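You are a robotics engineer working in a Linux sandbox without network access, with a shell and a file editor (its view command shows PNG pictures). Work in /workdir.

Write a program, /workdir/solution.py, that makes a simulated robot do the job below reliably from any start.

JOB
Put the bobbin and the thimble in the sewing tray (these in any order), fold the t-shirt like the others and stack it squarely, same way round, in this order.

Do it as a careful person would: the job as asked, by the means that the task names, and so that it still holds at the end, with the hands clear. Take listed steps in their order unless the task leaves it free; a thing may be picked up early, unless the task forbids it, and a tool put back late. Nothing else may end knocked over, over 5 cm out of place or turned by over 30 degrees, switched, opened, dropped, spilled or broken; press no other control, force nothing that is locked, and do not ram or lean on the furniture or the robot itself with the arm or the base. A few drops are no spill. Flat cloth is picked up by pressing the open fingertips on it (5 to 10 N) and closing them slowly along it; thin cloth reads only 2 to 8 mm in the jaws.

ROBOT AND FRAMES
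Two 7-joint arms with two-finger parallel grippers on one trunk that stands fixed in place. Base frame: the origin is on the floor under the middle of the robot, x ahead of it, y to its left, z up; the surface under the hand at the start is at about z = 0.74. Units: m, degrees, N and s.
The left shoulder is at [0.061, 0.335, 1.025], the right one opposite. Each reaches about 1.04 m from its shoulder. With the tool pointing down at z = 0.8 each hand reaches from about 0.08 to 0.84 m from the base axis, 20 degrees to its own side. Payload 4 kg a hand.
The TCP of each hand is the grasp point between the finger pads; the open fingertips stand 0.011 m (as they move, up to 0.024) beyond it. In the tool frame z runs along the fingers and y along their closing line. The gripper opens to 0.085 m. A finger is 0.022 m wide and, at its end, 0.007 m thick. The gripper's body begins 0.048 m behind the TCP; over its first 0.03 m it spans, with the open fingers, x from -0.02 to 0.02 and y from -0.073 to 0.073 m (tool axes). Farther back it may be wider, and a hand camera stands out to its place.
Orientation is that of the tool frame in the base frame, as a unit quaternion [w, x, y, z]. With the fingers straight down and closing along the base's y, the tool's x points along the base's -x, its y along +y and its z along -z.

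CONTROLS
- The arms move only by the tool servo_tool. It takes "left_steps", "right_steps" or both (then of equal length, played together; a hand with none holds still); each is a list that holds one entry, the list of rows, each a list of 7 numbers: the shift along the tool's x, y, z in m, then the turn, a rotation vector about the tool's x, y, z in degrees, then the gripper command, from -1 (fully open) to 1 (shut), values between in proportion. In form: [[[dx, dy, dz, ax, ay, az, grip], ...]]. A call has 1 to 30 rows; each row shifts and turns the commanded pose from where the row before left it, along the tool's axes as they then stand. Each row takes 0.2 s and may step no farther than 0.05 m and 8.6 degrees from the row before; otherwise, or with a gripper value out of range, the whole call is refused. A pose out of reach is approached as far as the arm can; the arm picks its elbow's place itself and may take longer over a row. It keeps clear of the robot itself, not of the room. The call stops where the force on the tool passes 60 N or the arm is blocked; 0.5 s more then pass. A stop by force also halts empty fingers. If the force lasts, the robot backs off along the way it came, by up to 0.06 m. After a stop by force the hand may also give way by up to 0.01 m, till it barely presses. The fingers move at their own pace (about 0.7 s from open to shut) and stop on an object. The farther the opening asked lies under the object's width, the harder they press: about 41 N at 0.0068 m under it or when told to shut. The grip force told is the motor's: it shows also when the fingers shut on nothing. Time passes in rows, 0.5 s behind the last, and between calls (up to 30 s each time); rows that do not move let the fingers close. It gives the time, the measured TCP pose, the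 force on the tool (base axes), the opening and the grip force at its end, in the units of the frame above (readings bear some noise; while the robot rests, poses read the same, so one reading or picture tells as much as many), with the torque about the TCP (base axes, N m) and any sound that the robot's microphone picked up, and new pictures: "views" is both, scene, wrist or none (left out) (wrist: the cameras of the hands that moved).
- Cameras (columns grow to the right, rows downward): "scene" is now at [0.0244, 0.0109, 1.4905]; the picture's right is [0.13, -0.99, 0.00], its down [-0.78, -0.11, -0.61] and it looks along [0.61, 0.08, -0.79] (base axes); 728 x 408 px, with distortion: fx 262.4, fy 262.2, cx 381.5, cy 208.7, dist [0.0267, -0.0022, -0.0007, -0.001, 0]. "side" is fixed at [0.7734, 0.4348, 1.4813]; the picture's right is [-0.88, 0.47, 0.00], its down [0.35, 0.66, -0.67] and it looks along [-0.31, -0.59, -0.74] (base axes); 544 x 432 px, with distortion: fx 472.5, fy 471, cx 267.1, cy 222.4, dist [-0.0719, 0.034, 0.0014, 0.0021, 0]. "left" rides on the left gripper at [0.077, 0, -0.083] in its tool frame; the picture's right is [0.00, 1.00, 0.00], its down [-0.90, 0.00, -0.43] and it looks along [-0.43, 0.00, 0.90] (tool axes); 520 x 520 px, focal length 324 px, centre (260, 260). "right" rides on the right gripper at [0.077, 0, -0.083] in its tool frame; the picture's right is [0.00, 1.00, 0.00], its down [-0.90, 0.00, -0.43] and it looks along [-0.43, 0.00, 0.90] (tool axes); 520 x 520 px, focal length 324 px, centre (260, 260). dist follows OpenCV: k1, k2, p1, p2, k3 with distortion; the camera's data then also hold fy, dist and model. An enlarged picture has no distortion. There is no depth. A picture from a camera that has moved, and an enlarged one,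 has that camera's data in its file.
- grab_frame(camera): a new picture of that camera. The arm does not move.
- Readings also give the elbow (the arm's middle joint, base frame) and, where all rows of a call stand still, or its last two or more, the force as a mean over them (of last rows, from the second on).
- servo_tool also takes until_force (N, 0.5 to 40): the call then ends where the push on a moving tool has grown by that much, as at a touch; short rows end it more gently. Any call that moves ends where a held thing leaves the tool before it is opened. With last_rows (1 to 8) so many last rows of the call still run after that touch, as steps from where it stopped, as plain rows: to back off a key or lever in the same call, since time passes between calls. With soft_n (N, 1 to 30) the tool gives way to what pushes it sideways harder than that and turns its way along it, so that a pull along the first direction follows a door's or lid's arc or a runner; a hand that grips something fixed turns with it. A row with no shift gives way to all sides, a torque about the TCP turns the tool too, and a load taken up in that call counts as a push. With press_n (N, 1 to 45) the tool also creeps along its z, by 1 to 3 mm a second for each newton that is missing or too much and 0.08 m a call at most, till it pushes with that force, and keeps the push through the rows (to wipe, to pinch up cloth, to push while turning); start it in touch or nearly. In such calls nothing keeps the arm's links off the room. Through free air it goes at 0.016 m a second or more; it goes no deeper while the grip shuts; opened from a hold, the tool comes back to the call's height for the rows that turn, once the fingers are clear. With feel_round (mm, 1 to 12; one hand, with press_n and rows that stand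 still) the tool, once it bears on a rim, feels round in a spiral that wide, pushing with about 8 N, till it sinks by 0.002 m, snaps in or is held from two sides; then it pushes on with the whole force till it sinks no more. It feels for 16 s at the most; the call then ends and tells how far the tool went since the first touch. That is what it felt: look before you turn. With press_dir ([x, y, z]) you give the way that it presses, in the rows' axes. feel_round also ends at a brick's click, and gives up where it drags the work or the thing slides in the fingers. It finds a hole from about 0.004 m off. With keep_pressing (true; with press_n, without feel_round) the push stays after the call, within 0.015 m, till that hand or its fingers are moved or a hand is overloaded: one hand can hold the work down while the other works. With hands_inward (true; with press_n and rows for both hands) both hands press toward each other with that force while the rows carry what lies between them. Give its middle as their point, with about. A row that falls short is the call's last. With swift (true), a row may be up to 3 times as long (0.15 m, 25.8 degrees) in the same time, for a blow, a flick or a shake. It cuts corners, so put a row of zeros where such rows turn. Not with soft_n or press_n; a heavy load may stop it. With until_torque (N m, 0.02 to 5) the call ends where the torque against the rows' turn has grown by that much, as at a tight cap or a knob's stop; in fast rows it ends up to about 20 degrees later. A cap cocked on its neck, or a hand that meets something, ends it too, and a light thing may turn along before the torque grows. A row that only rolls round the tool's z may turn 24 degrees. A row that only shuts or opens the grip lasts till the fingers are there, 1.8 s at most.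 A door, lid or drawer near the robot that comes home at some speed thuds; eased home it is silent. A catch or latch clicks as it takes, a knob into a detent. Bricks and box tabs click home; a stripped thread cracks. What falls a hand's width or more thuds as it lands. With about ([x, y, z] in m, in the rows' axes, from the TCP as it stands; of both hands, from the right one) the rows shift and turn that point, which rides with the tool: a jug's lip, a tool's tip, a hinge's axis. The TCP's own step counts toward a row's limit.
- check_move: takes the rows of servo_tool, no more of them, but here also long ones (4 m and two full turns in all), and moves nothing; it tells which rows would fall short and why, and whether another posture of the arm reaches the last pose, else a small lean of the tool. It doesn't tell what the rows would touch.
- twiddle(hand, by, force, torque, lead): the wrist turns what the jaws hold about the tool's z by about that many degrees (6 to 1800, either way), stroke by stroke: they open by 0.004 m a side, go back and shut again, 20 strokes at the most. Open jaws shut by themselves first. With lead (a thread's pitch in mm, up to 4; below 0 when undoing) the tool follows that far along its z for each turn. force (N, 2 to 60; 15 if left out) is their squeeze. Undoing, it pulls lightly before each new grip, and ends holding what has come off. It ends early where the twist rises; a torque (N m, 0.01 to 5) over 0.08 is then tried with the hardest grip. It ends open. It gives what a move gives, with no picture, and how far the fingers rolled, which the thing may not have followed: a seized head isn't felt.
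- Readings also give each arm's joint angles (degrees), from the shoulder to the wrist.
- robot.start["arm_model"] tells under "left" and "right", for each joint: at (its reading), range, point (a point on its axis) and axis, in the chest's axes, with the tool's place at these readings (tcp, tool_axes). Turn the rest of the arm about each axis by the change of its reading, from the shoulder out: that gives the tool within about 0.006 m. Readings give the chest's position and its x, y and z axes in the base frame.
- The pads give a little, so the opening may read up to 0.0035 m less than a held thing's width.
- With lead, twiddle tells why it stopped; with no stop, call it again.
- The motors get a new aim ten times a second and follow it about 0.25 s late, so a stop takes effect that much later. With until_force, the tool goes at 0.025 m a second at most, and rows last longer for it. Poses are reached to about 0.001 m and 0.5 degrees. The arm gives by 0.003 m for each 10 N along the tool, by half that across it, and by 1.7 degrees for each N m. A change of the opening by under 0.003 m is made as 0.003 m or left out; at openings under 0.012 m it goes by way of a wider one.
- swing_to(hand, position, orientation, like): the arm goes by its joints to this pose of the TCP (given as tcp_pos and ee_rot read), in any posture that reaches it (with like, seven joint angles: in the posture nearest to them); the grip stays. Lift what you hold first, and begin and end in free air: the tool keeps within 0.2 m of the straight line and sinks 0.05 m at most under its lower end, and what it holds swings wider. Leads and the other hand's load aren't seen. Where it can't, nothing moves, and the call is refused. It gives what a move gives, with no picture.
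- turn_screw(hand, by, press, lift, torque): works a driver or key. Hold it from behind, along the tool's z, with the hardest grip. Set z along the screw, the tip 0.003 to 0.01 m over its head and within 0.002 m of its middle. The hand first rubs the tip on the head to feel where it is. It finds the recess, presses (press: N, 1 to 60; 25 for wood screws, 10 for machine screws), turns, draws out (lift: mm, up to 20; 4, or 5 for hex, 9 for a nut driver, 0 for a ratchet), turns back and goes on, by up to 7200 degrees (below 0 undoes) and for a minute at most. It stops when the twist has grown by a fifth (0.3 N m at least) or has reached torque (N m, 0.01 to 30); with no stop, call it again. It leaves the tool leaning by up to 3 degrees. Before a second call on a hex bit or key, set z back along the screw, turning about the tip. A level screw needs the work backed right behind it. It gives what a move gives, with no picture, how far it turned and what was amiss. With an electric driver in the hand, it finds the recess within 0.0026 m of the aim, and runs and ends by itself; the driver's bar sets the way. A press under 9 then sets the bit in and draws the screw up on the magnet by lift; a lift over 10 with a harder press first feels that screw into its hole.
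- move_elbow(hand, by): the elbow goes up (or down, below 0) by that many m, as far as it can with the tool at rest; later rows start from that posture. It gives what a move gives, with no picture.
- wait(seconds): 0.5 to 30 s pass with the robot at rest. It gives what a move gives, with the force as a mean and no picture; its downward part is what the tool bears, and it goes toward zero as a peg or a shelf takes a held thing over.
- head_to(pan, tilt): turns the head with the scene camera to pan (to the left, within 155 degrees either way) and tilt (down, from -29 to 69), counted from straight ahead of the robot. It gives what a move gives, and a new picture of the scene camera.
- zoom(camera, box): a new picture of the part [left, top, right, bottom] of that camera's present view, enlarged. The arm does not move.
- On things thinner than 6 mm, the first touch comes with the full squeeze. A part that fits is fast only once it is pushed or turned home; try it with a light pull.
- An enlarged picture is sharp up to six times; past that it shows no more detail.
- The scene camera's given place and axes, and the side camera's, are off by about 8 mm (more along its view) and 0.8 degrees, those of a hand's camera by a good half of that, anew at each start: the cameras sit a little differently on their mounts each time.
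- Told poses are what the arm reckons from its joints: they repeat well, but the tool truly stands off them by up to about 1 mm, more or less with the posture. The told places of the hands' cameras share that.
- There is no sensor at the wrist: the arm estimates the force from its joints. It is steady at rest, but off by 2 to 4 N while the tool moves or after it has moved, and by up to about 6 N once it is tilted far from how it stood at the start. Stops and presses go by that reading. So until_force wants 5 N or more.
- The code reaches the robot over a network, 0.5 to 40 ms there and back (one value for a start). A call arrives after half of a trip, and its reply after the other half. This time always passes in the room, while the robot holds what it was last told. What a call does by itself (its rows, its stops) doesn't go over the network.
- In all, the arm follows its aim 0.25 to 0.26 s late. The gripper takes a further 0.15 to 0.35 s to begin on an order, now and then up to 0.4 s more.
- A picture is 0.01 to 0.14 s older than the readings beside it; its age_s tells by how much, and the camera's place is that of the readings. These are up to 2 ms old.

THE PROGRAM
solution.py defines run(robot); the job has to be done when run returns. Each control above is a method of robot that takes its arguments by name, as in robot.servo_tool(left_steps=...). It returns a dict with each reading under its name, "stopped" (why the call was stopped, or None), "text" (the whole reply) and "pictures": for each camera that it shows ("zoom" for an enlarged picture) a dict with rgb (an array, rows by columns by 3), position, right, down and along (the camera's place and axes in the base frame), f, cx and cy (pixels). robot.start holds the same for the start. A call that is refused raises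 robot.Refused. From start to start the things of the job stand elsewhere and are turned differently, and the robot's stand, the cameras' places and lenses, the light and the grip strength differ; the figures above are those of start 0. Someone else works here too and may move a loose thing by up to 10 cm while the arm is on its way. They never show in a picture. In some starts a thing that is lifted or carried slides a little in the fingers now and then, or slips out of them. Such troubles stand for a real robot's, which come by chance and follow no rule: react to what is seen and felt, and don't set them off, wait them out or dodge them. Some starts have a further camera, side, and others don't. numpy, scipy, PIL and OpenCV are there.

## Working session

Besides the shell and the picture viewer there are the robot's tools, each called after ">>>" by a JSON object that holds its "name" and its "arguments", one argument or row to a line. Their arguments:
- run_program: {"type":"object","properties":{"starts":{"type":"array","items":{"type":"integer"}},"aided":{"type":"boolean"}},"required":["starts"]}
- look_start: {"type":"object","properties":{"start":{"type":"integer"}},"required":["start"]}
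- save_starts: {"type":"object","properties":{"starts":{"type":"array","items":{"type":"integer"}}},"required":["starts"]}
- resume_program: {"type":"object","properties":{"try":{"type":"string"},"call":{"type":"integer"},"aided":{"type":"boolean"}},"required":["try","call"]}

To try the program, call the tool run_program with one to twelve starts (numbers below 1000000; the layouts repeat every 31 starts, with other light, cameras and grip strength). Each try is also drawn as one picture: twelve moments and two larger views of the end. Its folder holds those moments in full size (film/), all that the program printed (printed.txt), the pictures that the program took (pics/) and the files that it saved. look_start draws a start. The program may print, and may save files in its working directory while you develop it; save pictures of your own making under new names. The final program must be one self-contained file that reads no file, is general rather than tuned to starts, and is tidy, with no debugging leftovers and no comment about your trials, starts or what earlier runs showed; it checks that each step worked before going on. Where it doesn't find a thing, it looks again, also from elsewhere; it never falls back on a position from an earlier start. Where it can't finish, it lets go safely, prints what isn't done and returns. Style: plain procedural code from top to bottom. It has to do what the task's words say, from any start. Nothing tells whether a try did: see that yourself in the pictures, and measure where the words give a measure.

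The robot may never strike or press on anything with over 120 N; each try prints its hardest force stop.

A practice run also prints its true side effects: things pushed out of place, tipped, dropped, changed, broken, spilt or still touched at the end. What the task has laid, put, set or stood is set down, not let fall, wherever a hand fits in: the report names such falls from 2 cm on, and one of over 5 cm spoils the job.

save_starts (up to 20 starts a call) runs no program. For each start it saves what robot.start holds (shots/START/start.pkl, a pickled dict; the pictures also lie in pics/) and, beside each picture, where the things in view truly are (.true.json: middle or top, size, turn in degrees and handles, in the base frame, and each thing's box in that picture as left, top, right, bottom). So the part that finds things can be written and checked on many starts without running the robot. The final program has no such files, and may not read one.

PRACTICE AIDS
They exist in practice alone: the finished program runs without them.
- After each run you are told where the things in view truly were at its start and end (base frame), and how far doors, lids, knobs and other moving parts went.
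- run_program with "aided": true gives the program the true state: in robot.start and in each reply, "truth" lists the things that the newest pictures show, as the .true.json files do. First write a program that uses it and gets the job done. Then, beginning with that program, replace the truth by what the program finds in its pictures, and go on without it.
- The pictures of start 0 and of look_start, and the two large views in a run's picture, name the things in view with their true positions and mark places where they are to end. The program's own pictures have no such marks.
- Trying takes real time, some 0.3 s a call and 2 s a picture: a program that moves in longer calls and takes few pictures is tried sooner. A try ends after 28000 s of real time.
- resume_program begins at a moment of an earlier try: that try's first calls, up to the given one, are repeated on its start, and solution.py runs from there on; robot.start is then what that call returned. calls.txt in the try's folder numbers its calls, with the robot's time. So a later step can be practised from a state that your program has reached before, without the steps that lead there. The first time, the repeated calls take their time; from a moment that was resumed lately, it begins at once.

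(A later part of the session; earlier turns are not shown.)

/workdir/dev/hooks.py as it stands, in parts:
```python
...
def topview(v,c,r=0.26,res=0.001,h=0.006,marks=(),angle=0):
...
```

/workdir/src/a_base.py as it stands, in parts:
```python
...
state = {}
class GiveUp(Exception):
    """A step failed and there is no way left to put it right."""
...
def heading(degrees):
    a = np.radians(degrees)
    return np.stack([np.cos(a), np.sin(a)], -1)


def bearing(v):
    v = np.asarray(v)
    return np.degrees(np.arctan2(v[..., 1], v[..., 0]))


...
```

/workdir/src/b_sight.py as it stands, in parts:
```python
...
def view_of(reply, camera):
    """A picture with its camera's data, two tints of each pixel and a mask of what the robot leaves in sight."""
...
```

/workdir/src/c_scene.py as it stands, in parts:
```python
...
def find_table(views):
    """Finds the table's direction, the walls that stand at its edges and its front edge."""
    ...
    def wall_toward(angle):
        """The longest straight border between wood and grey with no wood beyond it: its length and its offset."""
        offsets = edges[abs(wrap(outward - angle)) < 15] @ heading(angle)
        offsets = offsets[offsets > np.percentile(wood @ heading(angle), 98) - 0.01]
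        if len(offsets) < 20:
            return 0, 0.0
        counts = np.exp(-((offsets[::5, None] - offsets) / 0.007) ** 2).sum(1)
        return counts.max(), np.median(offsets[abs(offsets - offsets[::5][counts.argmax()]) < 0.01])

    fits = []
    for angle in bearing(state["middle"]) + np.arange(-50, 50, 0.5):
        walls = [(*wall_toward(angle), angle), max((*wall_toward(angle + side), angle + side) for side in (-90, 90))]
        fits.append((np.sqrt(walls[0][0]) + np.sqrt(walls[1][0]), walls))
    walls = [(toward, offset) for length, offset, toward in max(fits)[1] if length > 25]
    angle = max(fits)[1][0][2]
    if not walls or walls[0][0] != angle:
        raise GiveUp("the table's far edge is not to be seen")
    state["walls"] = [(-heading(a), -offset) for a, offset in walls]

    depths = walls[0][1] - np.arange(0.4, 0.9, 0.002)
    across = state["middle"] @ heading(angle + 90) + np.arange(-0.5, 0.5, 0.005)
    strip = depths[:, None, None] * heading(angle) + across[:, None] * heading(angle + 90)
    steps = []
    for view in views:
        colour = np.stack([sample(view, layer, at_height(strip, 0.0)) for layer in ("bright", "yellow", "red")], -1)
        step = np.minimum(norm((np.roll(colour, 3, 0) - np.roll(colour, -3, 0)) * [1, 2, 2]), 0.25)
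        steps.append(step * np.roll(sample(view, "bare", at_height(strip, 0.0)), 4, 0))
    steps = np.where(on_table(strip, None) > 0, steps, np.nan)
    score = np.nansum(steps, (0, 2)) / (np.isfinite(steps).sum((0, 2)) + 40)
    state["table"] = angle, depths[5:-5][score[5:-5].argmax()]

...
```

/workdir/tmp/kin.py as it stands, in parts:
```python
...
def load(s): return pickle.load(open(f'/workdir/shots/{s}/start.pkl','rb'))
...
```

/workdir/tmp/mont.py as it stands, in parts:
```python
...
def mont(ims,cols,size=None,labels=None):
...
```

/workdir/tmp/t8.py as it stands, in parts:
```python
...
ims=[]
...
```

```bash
        state["heap"] = shirt_outline(views, state["middle"], 0.003).mean(0)
        left_out = put_parts_in_tray(robot, views)
        trace("left out", left_out)  #D
        if T("stop", 0): return  #D
        lie, outline = spread_shirt(robot)
        lie, outline = fold_sides(robot, lie, outline)
        stack(robot, lie, outline)
        trace_end(robot)  #D
        travel(robot, {})
    except GiveUp as reason:
        print("Not done:", reason)
        trace("GIVEUP", reason)  #D
    except Exception: trace(traceback.format_exc()); print("EXC")  #D
E
cat > dev/hooks.py <<'E'
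import time,os,sys,traceback,pickle
DRY=os.environ.get('DRY')
LOG=sys.stdout if DRY else open('log.txt','w')
np.set_printoptions(precision=3,suppress=True,linewidth=220)
VAR={258.6:0,305.5:1,298.8:2,258.7:3,296.9:4,303.3:5,278.3:6,256.9:7,318.1:8,301.4:9,298.1:10,248.9:11}
TUNE={}
def T(n,d): return TUNE.get(n,d)
def fmt(a):
    if isinstance(a,(float,np.floating)): return '%.4g'%a
    if isinstance(a,(list,tuple)): return '('+' '.join(fmt(x) for x in a)+')'
    return str(a).replace('\n','') if isinstance(a,np.ndarray) else str(a)
def trace(*a): print('%.0f'%state['now']['time'],*[fmt(x) for x in a],file=LOG,flush=True)
def thing(n,r=None):
    for t in (r or state['now']).get('truth',[]):
        if t['name']==n: return t
def trace_begin(robot):
    state['robot']=robot;state['t0']=time.time();state['n']=0;f=robot.start['pictures']['scene']['f']
    TUNE.update(variant(VAR.get(f,int(round(f*10))),f in VAR));trace('TUNE',TUNE)
def topview(v,c,r=0.26,res=0.001,h=0.006,marks=(),angle=0):
    g=grid_round((0,0),r,res)[::-1,::-1];g=c+g[...,:1]*heading(angle)+g[...,1:]*heading(angle+90)
    im=np.zeros(g.shape[:2]+(3,),np.uint8)
    for w in v[::-1]:
        p=project(w,at_height(g,h)).astype(np.float32);ok=np.isfinite(sample(w,'bright',at_height(g,h)))
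        im[ok]=cv2.remap(w['rgb'][...,::-1].copy(),p[...,0],p[...,1],cv2.INTER_LINEAR)[ok]
    for pts,col in marks:
        pts=np.atleast_2d(pts)
        for q in pts:
            x,y=(q-c)@heading(angle),(q-c)@heading(angle+90);cv2.circle(im,(int(round((r-y)/res)),int(round((r-x)/res))),0 if len(pts)>30 else 3,col,-1)
    return im
def dev_relief(views,c,r,res,angle=0,top=0.11):
    g=grid_round((0,0),r,res)[::-1,::-1];g=c+g[...,:1]*heading(angle)+g[...,1:]*heading(angle+90);L=np.arange(-0.002,top,0.002);S=[]
    for v in views:
        b=np.log(v['rgb'].astype(np.float32).sum(2)+20);v['fine']=np.where(np.isfinite(v['bright']),cv2.GaussianBlur(b,(0,0),0.8)-cv2.GaussianBlur(b,(0,0),4),np.nan).astype(np.float32)
    B=lambda x:cv2.GaussianBlur(x,(0,0),0.005/res)
    for l in L:
        p=[np.nan_to_num(sample(v,'fine',at_height(g,l))) for v in views]
        S.append(cv2.GaussianBlur(np.mean([B(a*b)/np.sqrt(B(a*a)*B(b*b)+1e-10) for a,b in itertools.combinations(p,2)],0),(0,0),1.5))
    return ndimage.median_filter(L[np.argmax(S,0)],5)
def heat(H,size): return cv2.resize(cv2.applyColorMap((np.clip(H/0.05,0,1)*255).astype(np.uint8),cv2.COLORMAP_TURBO),(size,size),interpolation=cv2.INTER_NEAREST)
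def trace_survey(views):
    trace('mount',[np.r_[m[:3]*1000,np.degrees(m[3:])].round(1) for m in state['mount'].values()],'table',state['table'],[-o for n,o in state['walls']],'tray',state['tray'],'pile',state['pile'],'rest',[r[0] for r in state['rest'].values()])
    if DRY: return
    pickle.dump(({k:v for k,v in state.items() if k not in('robot','clutter','now')},[{k:v[k] for k in('camera','position')} for v in views]),open('state.pkl','wb'))
    g,h=state['heights'];a=topview(views[::-1][2:]+views[-2:],state['middle'],0.8,0.003,0);cv2.imwrite('map.jpg',np.hstack([a,heat(h[::-1,::-1]/6,len(a))]))
def trace_top(tag,views,outline,marks,*more):
    t=thing('baby t-shirt');trace(tag,*more,'top',t and t['top_z'])
    if DRY: return
    c=(outline.max(0)+outline.min(0))/2;r=0.14 if tag=='heap' else 0.24;state['n']+=1
    a=topview(views,c,r,r/240,marks=[(outline[::2],(255,0,0)),(np.array(marks),(0,0,255))])
    cv2.imwrite('%s_%d.jpg'%(tag,state['n']),a);cv2.imwrite('%sH_%d.jpg'%(tag,state['n']),heat(dev_relief(views,c,r,0.0015,top=0.07),len(a)))
def trace_route(tag,route,bites=None):
    trace('route',tag,route[0],route[3],'real %.0f'%(time.time()-state['t0']),bites and [bites[h][route[3][h]][1] for h in bites])
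    for h,k in route[1].items(): trace('   ',h,' '.join('(%.0f,%.0f,%.0f)'%tuple(x[3:]) for x in k))
def trace_side(tag,lie):
    if DRY: return
    robot=state['robot'];c=(here('left')[:3]+here('right')[:3])/2-[0,0,0.17]
    for cam in('side','scene'):
        if cam not in robot.start['pictures']: continue
        v=view_of(robot.start,cam);u=project(v,c);h=0.24*v['lens'][0,0]/norm(c-v['position']);H,W=v['rgb'].shape[:2];h=min(h,H/2-1);u=np.clip(u,[h,h],[W-h,H-h])
        cv2.imwrite('%s_%s.jpg'%(tag,cam),robot.zoom(camera=cam,box=[int(u[0]-h),int(u[1]-h),int(u[0]+h),int(u[1]+h)])['pictures']['zoom']['rgb'][...,::-1])
def trace_end(robot):
    c,a,size=state['pile'];vs=[]
    for d in(a+90,a-90,a): vs+=look(robot,c,0.36,None,14*heading(d))
    ob=look(robot,c,0.3,None,-48*heading(state['table'][0]+70))
    t=thing('baby t-shirt');trace('END',t and {k:t[k] for k in t if k!='box'},'real %.0f'%(time.time()-state['t0']))
    if DRY: return
    box=along_edges(np.array([c+i*size[0]/2*heading(a)+j*size[1]/2*heading(a+90) for i,j in((1,1),(-1,1),(-1,-1),(1,-1))]),0.004)
    im=topview(vs[::-1],c,0.14,0.28/480,0.06,[(box,(255,0,0))],a);cv2.imwrite('end.jpg',im);cv2.imwrite('endH.jpg',heat(dev_relief(vs,c,0.14,0.0012,a)-0.04,len(im)))
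    if ob: cv2.imwrite('endO.jpg',ob[0]['rgb'][0:400,60:460,::-1])
E
cat > dev/var.py <<'E'
def variant(v,known):
    return {'stop':1}
E
cat > build.sh <<'E'
#!/bin/sh
cd /workdir
cat src/a_base.py src/b_sight.py src/c_scene.py src/d_parts.py src/e_shirt.py src/f_run.py dev/hooks.py dev/var.py > solution.py
E
chmod +x build.sh; ./build.sh
cat > tmp/off.py <<'E'
import sys,os;sys.path.insert(0,'/workdir/tmp');os.environ['DRY']='1'
import kin,glob,json
from mont import mont
exec(open('/workdir/solution.py').read())
class R: pass
def setup(run):
    state.clear();n=int(run.split('start')[-1]);r=R()
    r.start=kin.load(n if os.path.exists(f'/workdir/shots/{n}') else n%31);begin(r)
    p=glob.glob(f'/workdir/runs/{run}/state.pkl')
    if p: state.update(pickle.load(open(p[0],'rb'))[0])
def V(run,name):
    cam=name.split('_')[1];far=[0,-60,0,20,0,0,0]
    return view_of({'pictures':{cam:kin.pic(run,name)},'left_joint angles':far,'right_joint angles':far},cam)
def names(run,cams=('left','right')): return [n for n in sorted(os.path.basename(f)[:-4] for f in glob.glob(f'/workdir/runs/{run}/pics/*.png')) if n.split('_')[1] in cams and not n.startswith('000')]
E
cat > tmp/t8.py <<'E'
exec(open('/workdir/tmp/off.py').read())
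ims=[]
for s in (24,55,86,117,148,179):
    run=f'018_start{s}';setup(run);vs=[V(run,n) for n in names(run,('right',))[:4]];calibrate(vs)
    state['middle']=np.array([0.58,-0.3]);find_table(vs);print(s,state['table'],[o for n,o in state['walls']])
    state['tray']=find_tray(vs,state['middle'],0.7);state['pile']=find_pile(vs,state['middle'],0.4);print(state['tray'])
    map_clutter(vs);[print(find_part(vs,n,state['middle'],0.6),kin.truth(s)[n]['centre']) for n in PARTS]
    o=shirt_outline(vs,state['middle'],0.003);cs=corners_of(o);print([(round(c[0]),c[1]) for c in cs[:4]],kin.truth(s)['baby t-shirt']['own_corners'][1:3])
    b=[x[0] for c in cs[:2] for x in corner_bites(o,c,0.024)]
    ims.append(topview(vs[1:],o.mean(0),0.14,0.0007,0.003,[(o,(255,0,0)),([c[1] for c in cs],(0,0,255)),(b,(0,255,0))]))
cv2.imwrite('tmp/a.png',mont(ims,3))
E
python3 tmp/t8.py
```

```text
24 (np.float64(-77.34987578006988), np.float64(-0.11182616098488207)) [np.float64(-0.6661738390151183), np.float64(0.19228715629434118)]
0 pile [ 0.617 -0.409] 95 [0.164 0.178 0.164 0.178] [3.968 9.236 6.164 1.259]
(array([0.483, 0.088]), 0.0, array([0.126, 0.1  ]))
0 part bobbin 0.5515 [ 0.526 -0.018]
[ 0.526 -0.019] [0.526, -0.02, 0.759]
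0 part thimble 0.7055 [ 0.274 -0.132]
[ 0.276 -0.131] [0.277, -0.133, 0.751]
[(102, array([ 0.51, -0.27])), (79, array([ 0.625, -0.217])), (68, array([ 0.517, -0.073])), (48, array([ 0.636, -0.183]))] [[0.469, -0.236, 0.742], [0.524, -0.078, 0.741]]
55 (np.float64(-77.34987578006988), np.float64(0.07208624772292993)) [np.float64(-0.6680862477229301), np.float64(0.1918491624509794)]
0 pile [ 0.618 -0.412] 95 [0.164 0.18  0.164 0.18 ] [ 3.964 10.811  6.5    1.719]
(array([0.482, 0.086]), 1.2453575134277344, array([0.129, 0.101]))
0 part bobbin 0.5071 [ 0.526 -0.02 ]
[ 0.526 -0.022] [0.526, -0.02, 0.759]
0 part thimble 0.7002 [ 0.274 -0.134]
[ 0.275 -0.135] [0.277, -0.133, 0.751]
[(105, array([ 0.511, -0.273])), (71, array([ 0.52 , -0.071])), (59, array([ 0.623, -0.224])), (51, array([ 0.637, -0.186]))] [[0.469, -0.237, 0.742], [0.524, -0.078, 0.741]]
86 (np.float64(-77.34987578006988), np.float64(-0.10827788772311175)) [np.float64(-0.6777221122768886), np.float64(0.1884666026469063)]
0 pile [ 0.617 -0.412] 95 [0.164 0.179 0.164 0.179] [3.454 9.244 5.928 1.305]
(array([0.485, 0.085]), 180.0, array([0.126, 0.098]))
0 part bobbin 0.5372 [ 0.528 -0.022]
[ 0.528 -0.023] [0.526, -0.02, 0.759]
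0 part thimble 0.6041 [0.558 0.226]
[0.559 0.229] [0.277, -0.133, 0.751]
[(139, array([ 0.507, -0.111])), (115, array([ 0.511, -0.102])), (96, array([ 0.51 , -0.272])), (70, array([ 0.521, -0.075]))] [[0.469, -0.237, 0.742], [0.524, -0.078, 0.741]]Traceback (most recent call last):
  File "/workdir/tmp/t8.py", line 5, in <module>
    state['middle']=np.array([0.58,-0.3]);find_table(vs);print(s,state['table'],[o for n,o in state['walls']])
                                          ~~~~~~~~~~^^^^
  File "<string>", line 631, in find_table
GiveUp: the table's far edge is not to be seen
```

View /workdir/tmp/a.png

```text
read_image /workdir/tmp/a.png failed: ret.returncode=1, ret.stderr=b'convert: the picture is 1278x17892 pixels; each side may be at most 4096\n'
```

```bash
cd /workdir && python3 - <<'E'
s=open('src/c_scene.py').read()
i=s.index('    fits = []\n    for angle in bearing');j=s.index('    depths = walls')
s=s[:i]+'''    fits = []
    for angle in state["table"][0] + np.arange(-4, 4, 0.2) if state["walls"] else bearing(state["middle"]) + np.arange(-50, 50, 0.5):
        back, side = (*wall_toward(angle), angle), max((*wall_toward(angle + more), angle + more) for more in (-90, 90))
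        fits.append((np.sqrt(back[0]) + np.sqrt(side[0]), back, side))
    angle = max(fits)[1][2]
    walls = [(-heading(toward), -offset) for length, offset, toward in max(fits)[1:] if length > 25]
    for normal, offset in state["walls"]:
        if not any(normal @ found[0] > 0.9 for found in walls):
            walls.append((normal, offset + 0.025))
    state["walls"] = sorted(walls, key=lambda wall: wall[0] @ heading(angle))
    if not walls or state["walls"][0][0] @ heading(angle) > -0.9:
        raise GiveUp("the table's far edge is not to be seen")

'''+s[j:]
s=s.replace('depths = walls[0][1] - np','depths = -state["walls"][0][1] - np')
open('src/c_scene.py','w').write(s)
s=open('tmp/t8.py').read()
s=s.replace("find_table(vs);","find_table([view_of(kin.load(s),c) for c in('scene','left','right')]);find_table(vs);")
s=s.replace("cv2.imwrite('tmp/a.png',mont(ims,3))","    P.append(topview(vs[:1],state['pile'][0],0.14,0.0007,0.04,[(state['pile'][0],(255,0,0)),((0.621,-0.421),(0,255,0))]))\ncv2.imwrite('tmp/a.png',mont(ims[:4]+P[:4],4))").replace('ims=[]','ims=[];P=[]')
open('tmp/t8.py','w').write(s)
E
./build.sh; python3 tmp/t8.py | sed 's/np.float64//g;s/array//g' | cut -c1-200 | grep -v '^0 part'
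```

```text
24 ((0.45012421993012364), (0.25101353334300835)) [(-0.8670135333430086), (-0.5464298091928581)]
0 pile [ 0.617 -0.409] 95 [0.164 0.178 0.164 0.178] [3.968 9.236 6.164 1.259]
(([0.483, 0.088]), 0.0, ([0.126, 0.1  ]))
[ 0.526 -0.019] [0.526, -0.02, 0.759]
[ 0.276 -0.131] [0.277, -0.133, 0.751]
[(102, ([ 0.51, -0.27])), (79, ([ 0.625, -0.217])), (68, ([ 0.517, -0.073])), (48, ([ 0.636, -0.183]))] [[0.469, -0.236, 0.742], [0.524, -0.078, 0.741]]
55 ((0.5501242199301233), (0.25592990988003694)) [(-0.8639299098800372), (-0.5511787543845956)]
0 pile [ 0.618 -0.412] 95 [0.164 0.18  0.164 0.18 ] [ 3.964 10.811  6.5    1.719]
(([0.482, 0.086]), 1.2453575134277344, ([0.129, 0.101]))
[ 0.526 -0.022] [0.526, -0.02, 0.759]
[ 0.275 -0.135] [0.277, -0.133, 0.751]
[(105, ([ 0.511, -0.273])), (71, ([ 0.52 , -0.071])), (59, ([ 0.623, -0.224])), (51, ([ 0.637, -0.186]))] [[0.469, -0.237, 0.742], [0.524, -0.078, 0.741]]
86 ((0.5501242199301233), (0.25548796271074925)) [(-0.8274879627107494), (-0.5511595517217771)]
0 pile [ 0.617 -0.412] 95 [0.164 0.179 0.164 0.179] [3.454 9.244 5.928 1.305]
(([0.485, 0.085]), 180.0, ([0.126, 0.098]))
[ 0.528 -0.023] [0.526, -0.02, 0.759]
[0.252 0.291] [0.277, -0.133, 0.751]
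[(139, ([ 0.507, -0.111])), (115, ([ 0.511, -0.102])), (96, ([ 0.51 , -0.272])), (70, ([ 0.521, -0.075]))] [[0.469, -0.237, 0.742], [0.524, -0.078, 0.741]]
117 ((-0.3498757800698771), (0.2518953032801221)) [(-0.8738953032801223), (-0.5413611337340992)]
0 pile [ 0.615 -0.413] 94 [0.162 0.179 0.162 0.179] [ 4.217 10.017  7.631  1.562]
(([0.483, 0.087]), 180.0, ([0.126, 0.102]))
[ 0.526 -0.021] [0.526, -0.02, 0.759]
[ 0.273 -0.133] [0.277, -0.133, 0.751]
[(117, ([ 0.633, -0.193])), (102, ([ 0.509, -0.272])), (77, ([ 0.624, -0.221])), (69, ([ 0.519, -0.073]))] [[0.469, -0.237, 0.742], [0.524, -0.078, 0.741]]
148 ((0.4501242199301245), (0.25593294844515146)) [(-0.8719329484451517), (-0.546335536366435)]
0 pile [ 0.617 -0.409] 94 [0.162 0.179 0.162 0.179] [ 4.186 11.263  7.301  1.953]
(([0.482, 0.085]), 0.0, ([0.128, 0.102]))
[ 0.526 -0.021] [0.526, -0.02, 0.759]
[ 0.277 -0.134] [0.277, -0.133, 0.751]
[(100, ([ 0.511, -0.271])), (72, ([ 0.519, -0.072])), (62, ([ 0.623, -0.222])), (45, ([ 0.635, -0.184]))] [[0.469, -0.236, 0.742], [0.524, -0.078, 0.741]]
179 ((-0.5498757800698755), (0.2568085965840138)) [(-0.876808596584014), (-0.5399671362941647)]
0 pile [ 0.615 -0.412] 94 [0.164 0.18  0.164 0.18 ] [ 4.193 11.498  6.918  1.579]
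(([0.485, 0.088]), 180.0, ([0.126, 0.1  ]))
[ 0.528 -0.021] [0.526, -0.02, 0.759]
[ 0.254 -0.418] [0.277, -0.133, 0.751]
[(99, ([ 0.509, -0.272])), (75, ([ 0.626, -0.215])), (74, ([ 0.52 , -0.073])), (53, ([ 0.634, -0.194]))] [[0.469, -0.237, 0.742], [0.524, -0.078, 0.741]]
```

View /workdir/tmp/a.png

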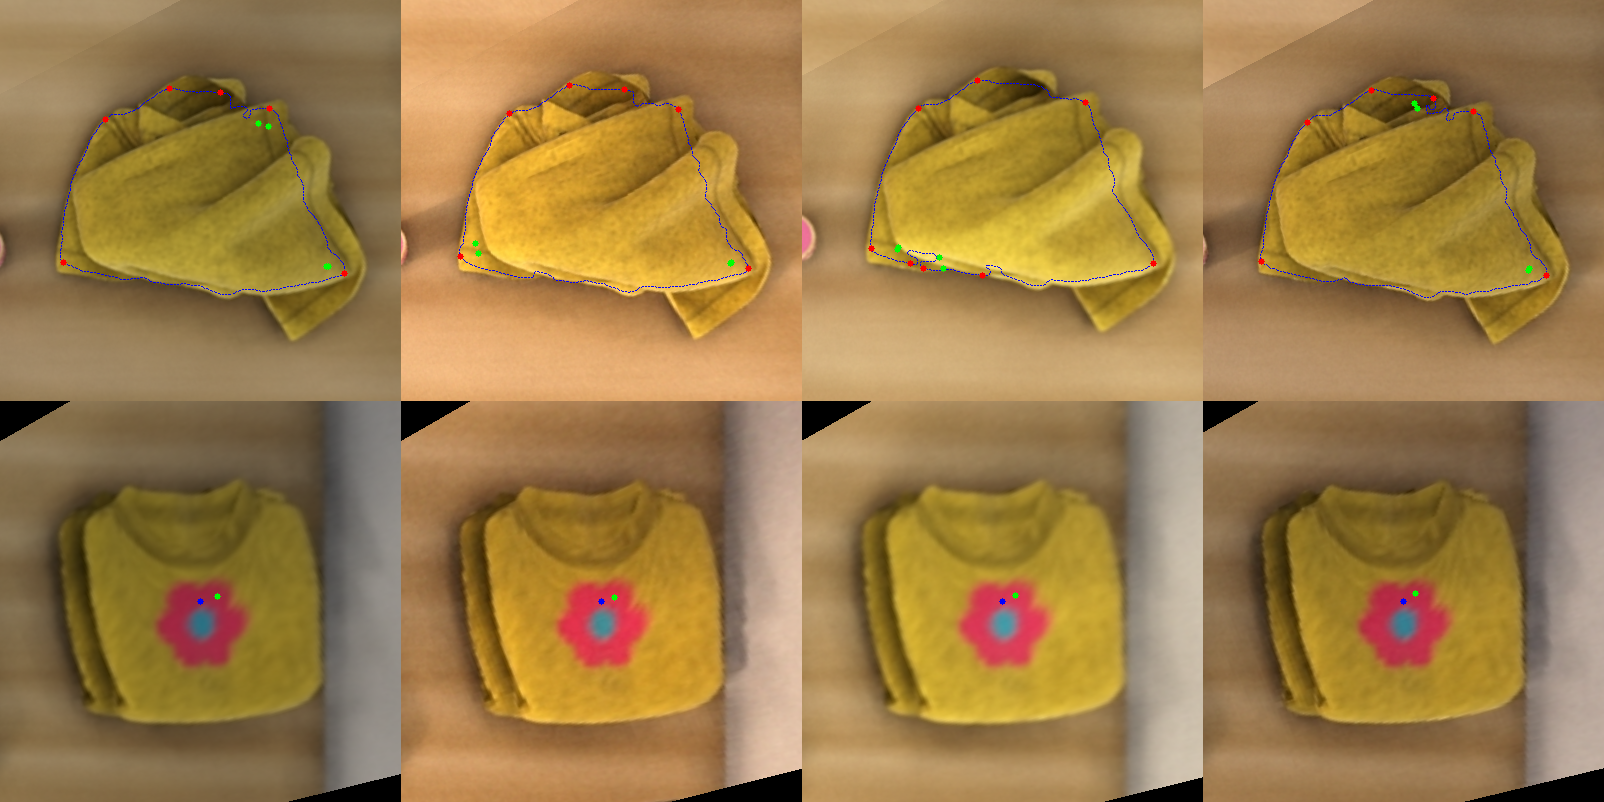

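```bash
cd /workdir && ls && wc -l src/* dev/* && cat build.sh && cat src/a_base.py
```

```text
build.sh
dev
pics
runs
shots
solution.py
src
src_old
start0
tmp
   436 src/a_base.py
   153 src/b_sight.py
   223 src/c_scene.py
   133 src/d_parts.py
   369 src/e_shirt.py
    22 src/f_run.py
    44 dev/e1.py
    39 dev/e2.py
    55 dev/e3.py
    33 dev/e3a.py
    82 dev/e4.py
    58 dev/e5.py
    69 dev/hooks.py
    36 dev/k1.py
   107 dev/lib0.py
    38 dev/lib1.py
    40 dev/lib2.py
     2 dev/var.py
   149 dev/x0.py
  2088 total
#!/bin/sh
cd /workdir
cat src/a_base.py src/b_sight.py src/c_scene.py src/d_parts.py src/e_shirt.py src/f_run.py dev/hooks.py dev/var.py > solution.py
import itertools

import numpy as np
import cv2
from scipy import ndimage
from scipy.optimize import least_squares
from scipy.spatial import cKDTree
from scipy.spatial.transform import Rotation

HANDS = ("left", "right")
TABLE_Z = 0.74
TIP = 0.024                  # shut fingertips beyond the TCP
WRIST = 0.31                 # wrist joint behind the TCP
ARM_REACH = 0.729            # from the shoulder to the wrist joint
UNSAFE = 1000.0              # the cost of a way that is not safe
STRAIGHT_DOWN = np.diag([-1.0, 1.0, -1.0])

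state = {}


class GiveUp(Exception):
    """A step failed and there is no way left to put it right."""


# ---------------------------------------------------------------- geometry

def heading(degrees):
    a = np.radians(degrees)
    return np.stack([np.cos(a), np.sin(a)], -1)


def bearing(v):
    v = np.asarray(v)
    return np.degrees(np.arctan2(v[..., 1], v[..., 0]))


def wrap(degrees, period=360.0):
    return (degrees + period / 2) % period - period / 2


def norm(v):
    return np.linalg.norm(v, axis=-1)


def at_height(xy, height):
    """The point that far above the table."""
    xy = np.asarray(xy, float)
    return np.concatenate([xy[..., :2], np.broadcast_to(TABLE_Z + np.asarray(height, float), xy.shape[:-1])[..., None]], -1)


def turn(vector):
    """Rotation matrices from rotation vectors (radians)."""
    vector = np.asarray(vector, float)
    return Rotation.from_rotvec(vector.reshape(-1, 3)).as_matrix().reshape(vector.shape[:-1] + (3, 3))


def turn_of(matrix):
    return Rotation.from_matrix(matrix.reshape(-1, 3, 3)).as_rotvec().reshape(matrix.shape[:-2] + (3,))


def tool_axes(yaw, lean=(0.0, 0.0)):
    """Fingers down, turned by yaw, then tipped by the level vector lean (degrees) toward where it points."""
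    yaw, lean = np.radians(yaw), np.radians(lean)
    tilt = np.stack([lean[..., 1], -lean[..., 0], 0 * lean[..., 0]], -1)
    return turn(tilt) @ turn(np.multiply.outer(yaw, [0.0, 0.0, 1.0])) @ STRAIGHT_DOWN


def grip_for(opening):
    return float(np.clip(1 - 2 * opening / 0.085, -1, 1))


def tip_beyond_tcp(opening):
    return float(np.sqrt(0.05713 ** 2 - (opening / 2 - 0.0049) ** 2)) - 0.0325


# ---------------------------------------------------------------- arm model

def chain(hand, joints):
    """Joint points, joint axes, TCP and tool axes for an array of joint readings."""
    model = state["model"][hand]
    angles = np.radians(joints - model["at"])
    rot = np.broadcast_to(np.eye(3), angles.shape[:-1] + (3, 3))
    shift = np.zeros(angles.shape[:-1] + (3,)) + state["chest"]
    points, axes = [], []
    for i in range(7):
        point, axis = model["point"][i], model["axis"][i]
        points.append(rot @ point + shift)
        axes.append(rot @ axis)
        k = np.cross(np.eye(3), axis)
        a = angles[..., i, None, None]
        rot = rot @ (np.eye(3) + np.sin(a) * k + (1 - np.cos(a)) * (k @ k))
        shift = points[-1] - rot @ point
    return np.stack(points, -2), np.stack(axes, -2), rot @ model["tcp"] + shift, rot @ model["tool_axes"].T


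def follow(hand, joints, places, axes):
    """The joints along ways of poses (way, step, ...), moving as little as they can, as the arm does."""
    q = np.broadcast_to(joints, (len(places), 7)).astype(float)
    track = []
    for step in range(places.shape[1]):
        for _ in range(2):
            points, directions, tcp, rot = chain(hand, q)
            jacobian = np.concatenate([np.cross(directions, tcp[:, None] - points), directions], -1)
            off = axes[:, step] @ rot.transpose(0, 2, 1)
            twist = np.stack([off[:, 2, 1] - off[:, 1, 2], off[:, 0, 2] - off[:, 2, 0], off[:, 1, 0] - off[:, 0, 1]], -1)
            error = np.concatenate([places[:, step] - tcp, twist / 2], -1)
            weights = np.linalg.solve(jacobian.transpose(0, 2, 1) @ jacobian + 1e-4 * np.eye(6), error[..., None])
            q = q + np.clip(np.degrees(jacobian @ weights)[..., 0], -25, 25)
        track.append(q)
    return np.stack(track, 1)


# A "spot" is a hand's pose as six numbers: the shut fingertips' x, y, z, then yaw and lean as in tool_axes.

def spot(xy, height, yaw, lean=(0.0, 0.0)):
    return np.array([xy[0], xy[1], TABLE_Z + height, yaw, lean[0], lean[1]], float)


def poses_of(spots):
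    axes = tool_axes(spots[..., 3], spots[..., 4:6])
    return spots[..., :3] - TIP * axes[..., 2], axes


def between(a, b, steps):
    """Even steps from a (left out) to b; a and b may be arrays of spots."""
    share = np.arange(1, steps + 1)[:, None] / steps
    return a[..., None, :] + (b - a)[..., None, :] * share


# Balls round the gripper, its camera and the wrist: x, y, z in the tool frame and radius.
HAND_BALLS = np.array([[0, 0, 0.008, 0.016], [0, 0.022, -0.04, 0.026], [0, -0.022, -0.04, 0.026],
                       [0, 0.028, -0.082, 0.032], [0, -0.028, -0.082, 0.032], [0.08, 0, -0.095, 0.026],
                       [-0.05, 0, -0.11, 0.027], [0.058, 0, -0.17, 0.032],
                       [0, 0, -0.13, 0.047], [0, 0, -0.19, 0.048], [0, 0, -0.25, 0.048], [0, 0, -0.31, 0.056]])
ARM_RADII = np.array([0.05, 0.05, 0.052, 0.072, 0.06, 0.055, 0.052])
RADII = np.concatenate([HAND_BALLS[:, 3], ARM_RADII])


def balls(hand, joints):
    """The middles of the balls that wrap the arm; their sizes are RADII."""
    points, _, tcp, rot = chain(hand, joints)
    shoulder, elbow, wrist = points[..., 1, :], points[..., 3, :], points[..., 5, :]
    arm = [wrist + (elbow - wrist) * k for k in (0.25, 0.5, 0.75, 1.0)]
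    arm += [elbow + (shoulder - elbow) * k for k in (0.2, 0.4, 0.6)]
    return np.concatenate([tcp[..., None, :] + HAND_BALLS[:, :3] @ np.swapaxes(rot, -1, -2), np.stack(arm, -2)], -2)


def margins(hand, joints, spots):
    """The room kept along ways of spots (way, step, 6) by the reach, each joint and the arm's bulk, in cm or in
    steps of 4 degrees, below 0 where the way is not safe. Also gives the joints along the ways."""
    places, axes = poses_of(spots)
    stretch = places - WRIST * axes[..., 2] - state["chest"] - state["model"][hand]["point"][1]
    length = norm(stretch)[..., None]
    track = follow(hand, joints, places - stretch * np.maximum(1 - ARM_REACH / length, 0), axes)
    low, high = state["model"][hand]["range"].T
    spare = np.minimum(track - low - [10, 10, 10, 0, 10, 8, 12], high - track - [10, 10, 10, 3, 10, 8, 12]) / 4
    spare[..., 5] = np.minimum(spare[..., 5], (track[..., 5] - 4) / 4)
    return np.concatenate([(ARM_REACH - length) * 100, spare, room_gap(balls(hand, track)) * 100], -1), track


def room_gap(middles):
    """The least gaps between an arm's balls and the table top, the walls and the tall things on the table."""
    gaps = [(middles[..., 1:, 2] - TABLE_Z - RADII[1:]).min(-1) * 4]
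    for normal, offset in state["walls"]:
        gaps.append((middles[..., :2] @ normal - offset - RADII - state["doubt"]).min(-1))
    if "clutter" in state:
        corner, cell, distances = state["clutter"]
        cells = np.moveaxis((middles[..., 1:, :] - corner) / cell, -1, 0)
        gaps.append((ndimage.map_coordinates(distances, cells, order=1, mode="nearest") - RADII[1:]).min(-1) * 2)
    return np.stack(gaps, -1)


def arms_gap(left_joints, right_joints):
    """The gap between each ball of either arm and the other arm."""
    a, b = balls("left", left_joints), balls("right", right_joints)
    squares = (a * a).sum(-1)[..., :, None] + (b * b).sum(-1)[..., None, :] - 2 * a @ np.swapaxes(b, -1, -2)
    gaps = np.sqrt(np.maximum(squares, 0)) - RADII[:, None] - RADII
    return np.concatenate([gaps.min(-1), gaps.min(-2)], -1)


def safety(ways, joints):
    """All margins (way, step, figure) of ways {hand: (way, step, 6)} played together from these joints; a hand with
    joints but no way holds still. Also gives the joints along the ways."""
    figures, tracks = [], {hand: q[None, None] for hand, q in joints.items()}
    for hand in ways:
        margin, tracks[hand] = margins(hand, joints[hand], ways[hand])
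        figures.append(margin)
    if len(tracks) == 2:
        figures.append(arms_gap(tracks["left"], tracks["right"]) * 100)
    return np.concatenate(figures, -1), tracks


def legs_of(corners, step, angle):
    """Into how many steps each leg between the corners (hand, corner, 6) has to be cut."""
    legs = np.diff(corners, axis=1)
    roll, tip = abs(legs[..., 3]), norm(legs[..., 4:6])
    turning = np.hypot(roll, tip) + 0.25 * np.minimum(roll, tip)
    return np.maximum(np.ceil(np.maximum(norm(legs[..., :3]) / step, turning / angle).max(0) - 1e-6), 1).astype(int)


def cut(corners, counts):
    return np.concatenate([between(corners[..., i, :], corners[..., i + 1, :], n) for i, n in enumerate(counts)], -2)


# A "key" is a spot and three more numbers that tell how readily it gives, in degrees: in yaw, in lean across the
# closing line and in lean along it.
FREE, LOOSE, FIRM, PINCH = (60, 40, 40), (30, 35, 35), (15, 20, 15), (10, 22, 1.5)


def key(xy, height, yaw, give, lean=(0.0, 0.0)):
    return np.r_[spot(xy, height, yaw, lean), give]


def bend(keys, others):
    """Bends the keys {hand: (key, 9)} as little as it takes to make the way through them safe, with the other hands
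    at the given joints. Gives the cost, the bent spots and the joints at the first of them."""
    hands = list(keys)
    given = np.array([keys[hand] for hand in hands])
    slack, shape = given[..., 6:], given[..., 6:].shape
    openers = [easy_pose(hand, keys[hand][0]) for hand in hands]
    joints = {**others, **{hand: opener[1] for hand, opener in zip(hands, openers)}}
    corners = np.concatenate([[opener[0][None] for opener in openers], given[..., :6]], 1)
    counts = np.r_[4, legs_of(corners[:, 1:], 0.07, 22.0)]

    def trial(changes):
        turned = changes.reshape((-1,) + shape) * slack
        bent = np.repeat(corners[None], len(turned), 0)
        bent[:, :, 1:, 3] += turned[..., 0]
        yaw = bent[:, :, 1:, 3]
        bent[:, :, 1:, 4:6] += turned[..., 1:2] * heading(yaw) + turned[..., 2:3] * heading(yaw + 90)
        bent[:, :, 0, 3] = bent[:, :, 1, 3]
        ways = cut(bent, counts)
        figures, tracks = safety({hand: ways[:, i] for i, hand in enumerate(hands)}, joints)
        figures = figures[:, 3:].reshape(len(figures), -1)
        misses = [changes, 0.4 * np.diff(turned, axis=2).reshape(len(turned), -1) / 20, 1.5 * np.minimum(figures - 1.0, 0)]
        return np.concatenate(misses, 1), figures.min(1), bent, tracks

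    size = int(np.prod(shape))
    changes, shares = np.zeros(size), np.array([0, 0.03, 0.1, 0.25, 0.5, 0.75, 1.0])[:, None]
    misses, least, bent, tracks = trial(changes[None])
    best = 0
    for _ in range(20 if misses.any() else 0):
        probes = trial(changes + np.vstack([np.zeros(size), 0.02 * np.eye(size)]))[0]
        slopes = (probes[1:] - probes[0]) / 0.02
        step = np.linalg.solve(slopes @ slopes.T + 0.5 * np.eye(size), -slopes @ probes[0])
        step *= min(1.0, 35 / max(abs(step * slack.ravel()).max(), 1e-9))
        misses, least, bent, tracks = trial(changes + shares * step)
        costs = (misses ** 2).sum(1)
        best = int(np.argmin(costs))
        changes = changes + shares[best] * step
        if costs[best] > 0.98 * costs[0]:
            break
    cost = (misses[best] ** 2).sum() + (UNSAFE if least[best] < 0 else 0)
    return cost, dict(zip(hands, bent[best, :, 1:])), {hand: tracks[hand][best, 3] for hand in hands}


def plan(options):
    """The cheapest safe way among the options {hand: [(cost, keys)]}, each also tried with the hand turned half
    round; a hand with none rests. Gives the cost, the spots, the first joints and which option each hand took."""
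    others = {hand: state["rest"][hand][1] for hand in HANDS if hand not in options}
    alone = []
    for hand, choices in options.items():
        found = []
        for number, (cost, keys) in enumerate(choices):
            keys = np.array(keys)
            rolls = keys[:, 3] - middle_yaw(hand, keys)
            half_turns = sorted(range(-720, 721, 180), key=lambda more: abs(rolls + more).max())
            for more in half_turns[:1 + (abs(rolls + half_turns[1]).max() < 175)]:
                turned = keys + more * np.eye(9)[3]
                result = bend({hand: turned}, others)
                found.append((cost + result[0], cost, turned, number, result))
        alone.append(sorted(found, key=lambda choice: choice[0]))
    best = None
    for choices in sorted(itertools.product(*alone), key=lambda choices: sum(choice[0] for choice in choices))[:6]:
        if best and best[0] < sum(choice[0] for choice in choices) + 1.0:
            break
        cost, spots, joints = choices[0][4] if others else bend({h: c[2] for h, c in zip(options, choices)}, others)
        cost += sum(choice[1] for choice in choices)
        if not best or cost < best[0]:
            best = cost, spots, joints, {hand: choice[3] for hand, choice in zip(options, choices)}
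    return best


# ---------------------------------------------------------------- motion

def note(reply):
    state["now"] = reply
    return reply


def joints_of(hand):
    return np.array(state["now"][hand + "_joint angles"], float)


def opening(hand):
    return state["now"][hand + "_opening"]


def pose(hand):
    w, x, y, z = state["now"][hand + "_ee_rot"]
    return np.array(state["now"][hand + "_tcp_pos"], float), Rotation.from_quat([x, y, z, w]).as_matrix()


def shoulder(hand):
    return state["chest"][:2] + state["model"][hand]["point"][0][:2]


def middle_yaw(hand, xy):
    """The yaw at which the wrist's roll is in the middle of its range."""
    return bearing(np.asarray(xy)[..., :2] - shoulder(hand)) + (180 if hand == "left" else -180)


def here(hand):
    place, axes = pose(hand)
    along = axes[:, 2]
    lean = np.degrees(np.arccos(np.clip(-along[2], -1, 1))) * along[:2] / max(norm(along[:2]), 1e-9)
    yaw = bearing(-(tool_axes(0.0, lean) @ STRAIGHT_DOWN).T @ axes[:, 0])
    tip = place + TIP * along
    guess = middle_yaw(hand, tip) + joints_of(hand)[6] * (-1 if hand == "left" else 1)
    return np.array([*tip, guess + wrap(yaw - guess), *lean])


def easy_pose(hand, where):
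    """A spot well within reach on the way to this one, and about the joints for it with the elbow up."""
    side = 1 if hand == "right" else -1
    az = bearing(where[:2] - shoulder(hand))
    joints = np.array([side * az, 20, 0, 90, 0, 70, side * (where[3] - middle_yaw(hand, where))])
    return spot(shoulder(hand) + 0.48 * heading(az), 0.2, where[3]), joints


def elbow_up(hand, where):
    """The joints that hold the hand at this spot with the elbow up."""
    first, joints = easy_pose(hand, where)
    return margins(hand, joints, between(first, where, 6)[None])[1][0, -1]


def spread(goals, step=0.044):
    """Ways from the present spots through the goals {hand: spots}, in steps that a row can make."""
    corners = np.array([np.vstack([here(hand), goal]) for hand, goal in goals.items()])
    return dict(zip(goals, cut(corners, legs_of(corners, step, 8.0))))


def play(robot, ways, **options):
    """Runs the ways, with each hand's grip as last set."""
    steps = {}
    for hand, way in ways.items():
        place, axes = pose(hand)
        places, turns = poses_of(way)
        before, turns_before = np.vstack([place, places[:-1]]), np.concatenate([axes[None], turns[:-1]])
        shift = np.einsum("nji,nj->ni", turns_before, places - before)
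        twist = np.degrees(turn_of(turns_before.transpose(0, 2, 1) @ turns))
        steps[hand] = np.c_[shift, twist, np.full(len(way), state["grip"][hand])].tolist()
    count = len(next(iter(ways.values())))
    for first in range(0, count, 30):
        given = {key: value for key, value in options.items() if key != "views" or first + 30 >= count}
        reply = note(robot.servo_tool(**{hand + "_steps": [rows[first:first + 30]] for hand, rows in steps.items()}, **given))
        if reply["stopped"]:
            break
    return reply


def hold_still(robot, openings, rows=1, **options):
    """Rows that only set the fingers of these hands; an opening of 0 shuts them."""
    for hand, width in openings.items():
        state["grip"][hand] = grip_for(width)
    steps = {hand + "_steps": [[[0, 0, 0, 0, 0, 0, state["grip"][hand]]] * rows] for hand in openings}
    return note(robot.servo_tool(**steps, **options))


def glide(robot, goals, step=0.044, **options):
    """Straight legs through the goals {hand: spots}. Gives why the arms stopped short, or None."""
    return play(robot, spread(goals, step), **options)["stopped"]


def stretch_of(spots, first, last=None):
    return {hand: way[first:last] for hand, way in spots.items()}


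def raised(where, by):
    return where + by * np.eye(len(where))[2]


def drawn_back(where, by):
    """The spot that far back along the fingers."""
    return where - by * np.r_[tool_axes(where[3], where[4:6])[:, 2], np.zeros(len(where) - 3)]


def swing(robot, hand, joints, where=None, splits=2):
    """One swing by the joints, in two halves if the robot finds no way."""
    place, axes = chain(hand, joints)[2:] if where is None else poses_of(where)
    x, y, z, w = Rotation.from_matrix(axes).as_quat()
    try:
        reply = note(robot.swing_to(hand=hand, position=place.tolist(), orientation=[w, x, y, z], like=joints.tolist()))
    except robot.Refused:
        return splits > 0 and swing(robot, hand, (joints + joints_of(hand)) / 2, None, splits - 1) \
            and swing(robot, hand, joints, where, splits - 1)
    return not reply["stopped"]


def travel(robot, goals):
    """Swings empty hands to the goals {hand: (spot, joints)} and a hand with none to its rest, by way of the rests
    where the way is not clear."""
    goals = {**state["rest"], **goals}
    plans = []
    for resting in ([], ["left"], ["right"], ["left", "right"], ["right", "left"]):
        for order in (HANDS, HANDS[::-1]):
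            joints, swings, least = {hand: joints_of(hand) for hand in HANDS}, [], 0.012
            for hand, (where, end) in [(h, state["rest"][h]) for h in resting] + [(h, goals[h]) for h in order]:
                if abs(end - joints[hand]).max() > 1.5:
                    way = {**joints, hand: between(joints[hand], end, 24)}
                    least = min(least, arms_gap(way["left"], way["right"])[2:-2].min(), room_gap(balls(hand, way[hand]))[2:-2].min())
                    swings.append((hand, end, where))
                    joints[hand] = end
            plans.append((0.002 * len(swings) - least, least, swings))
    _, least, swings = min(plans, key=lambda plan: plan[0])
    if least < -0.04 or not all(swing(robot, *one) for one in swings):
        raise GiveUp("the arms found no clear way")


def set_out(robot, route):
    """Brings the hands to the first spots of a planned route and gives its spots."""
    cost, spots, joints, _ = route
    if cost >= UNSAFE:
        raise GiveUp("the work is out of the arms' safe reach")
    travel(robot, {hand: (spots[hand][0], joints[hand]) for hand in spots})
    return spots


def begin(robot):
    start = note(robot.start)
    state["chest"] = np.array(start["chest position"], float)
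    state["model"] = {hand: {key: np.array(value, float) for key, value in start["arm_model"][hand].items()} for hand in HANDS}
    for model in state["model"].values():
        model["axis"] /= norm(model["axis"])[:, None]
    state["grip"] = {hand: -1.0 for hand in HANDS}
    state["walls"], state["doubt"], state["mount"], state["casts"] = [], 0.03, {}, {}
```

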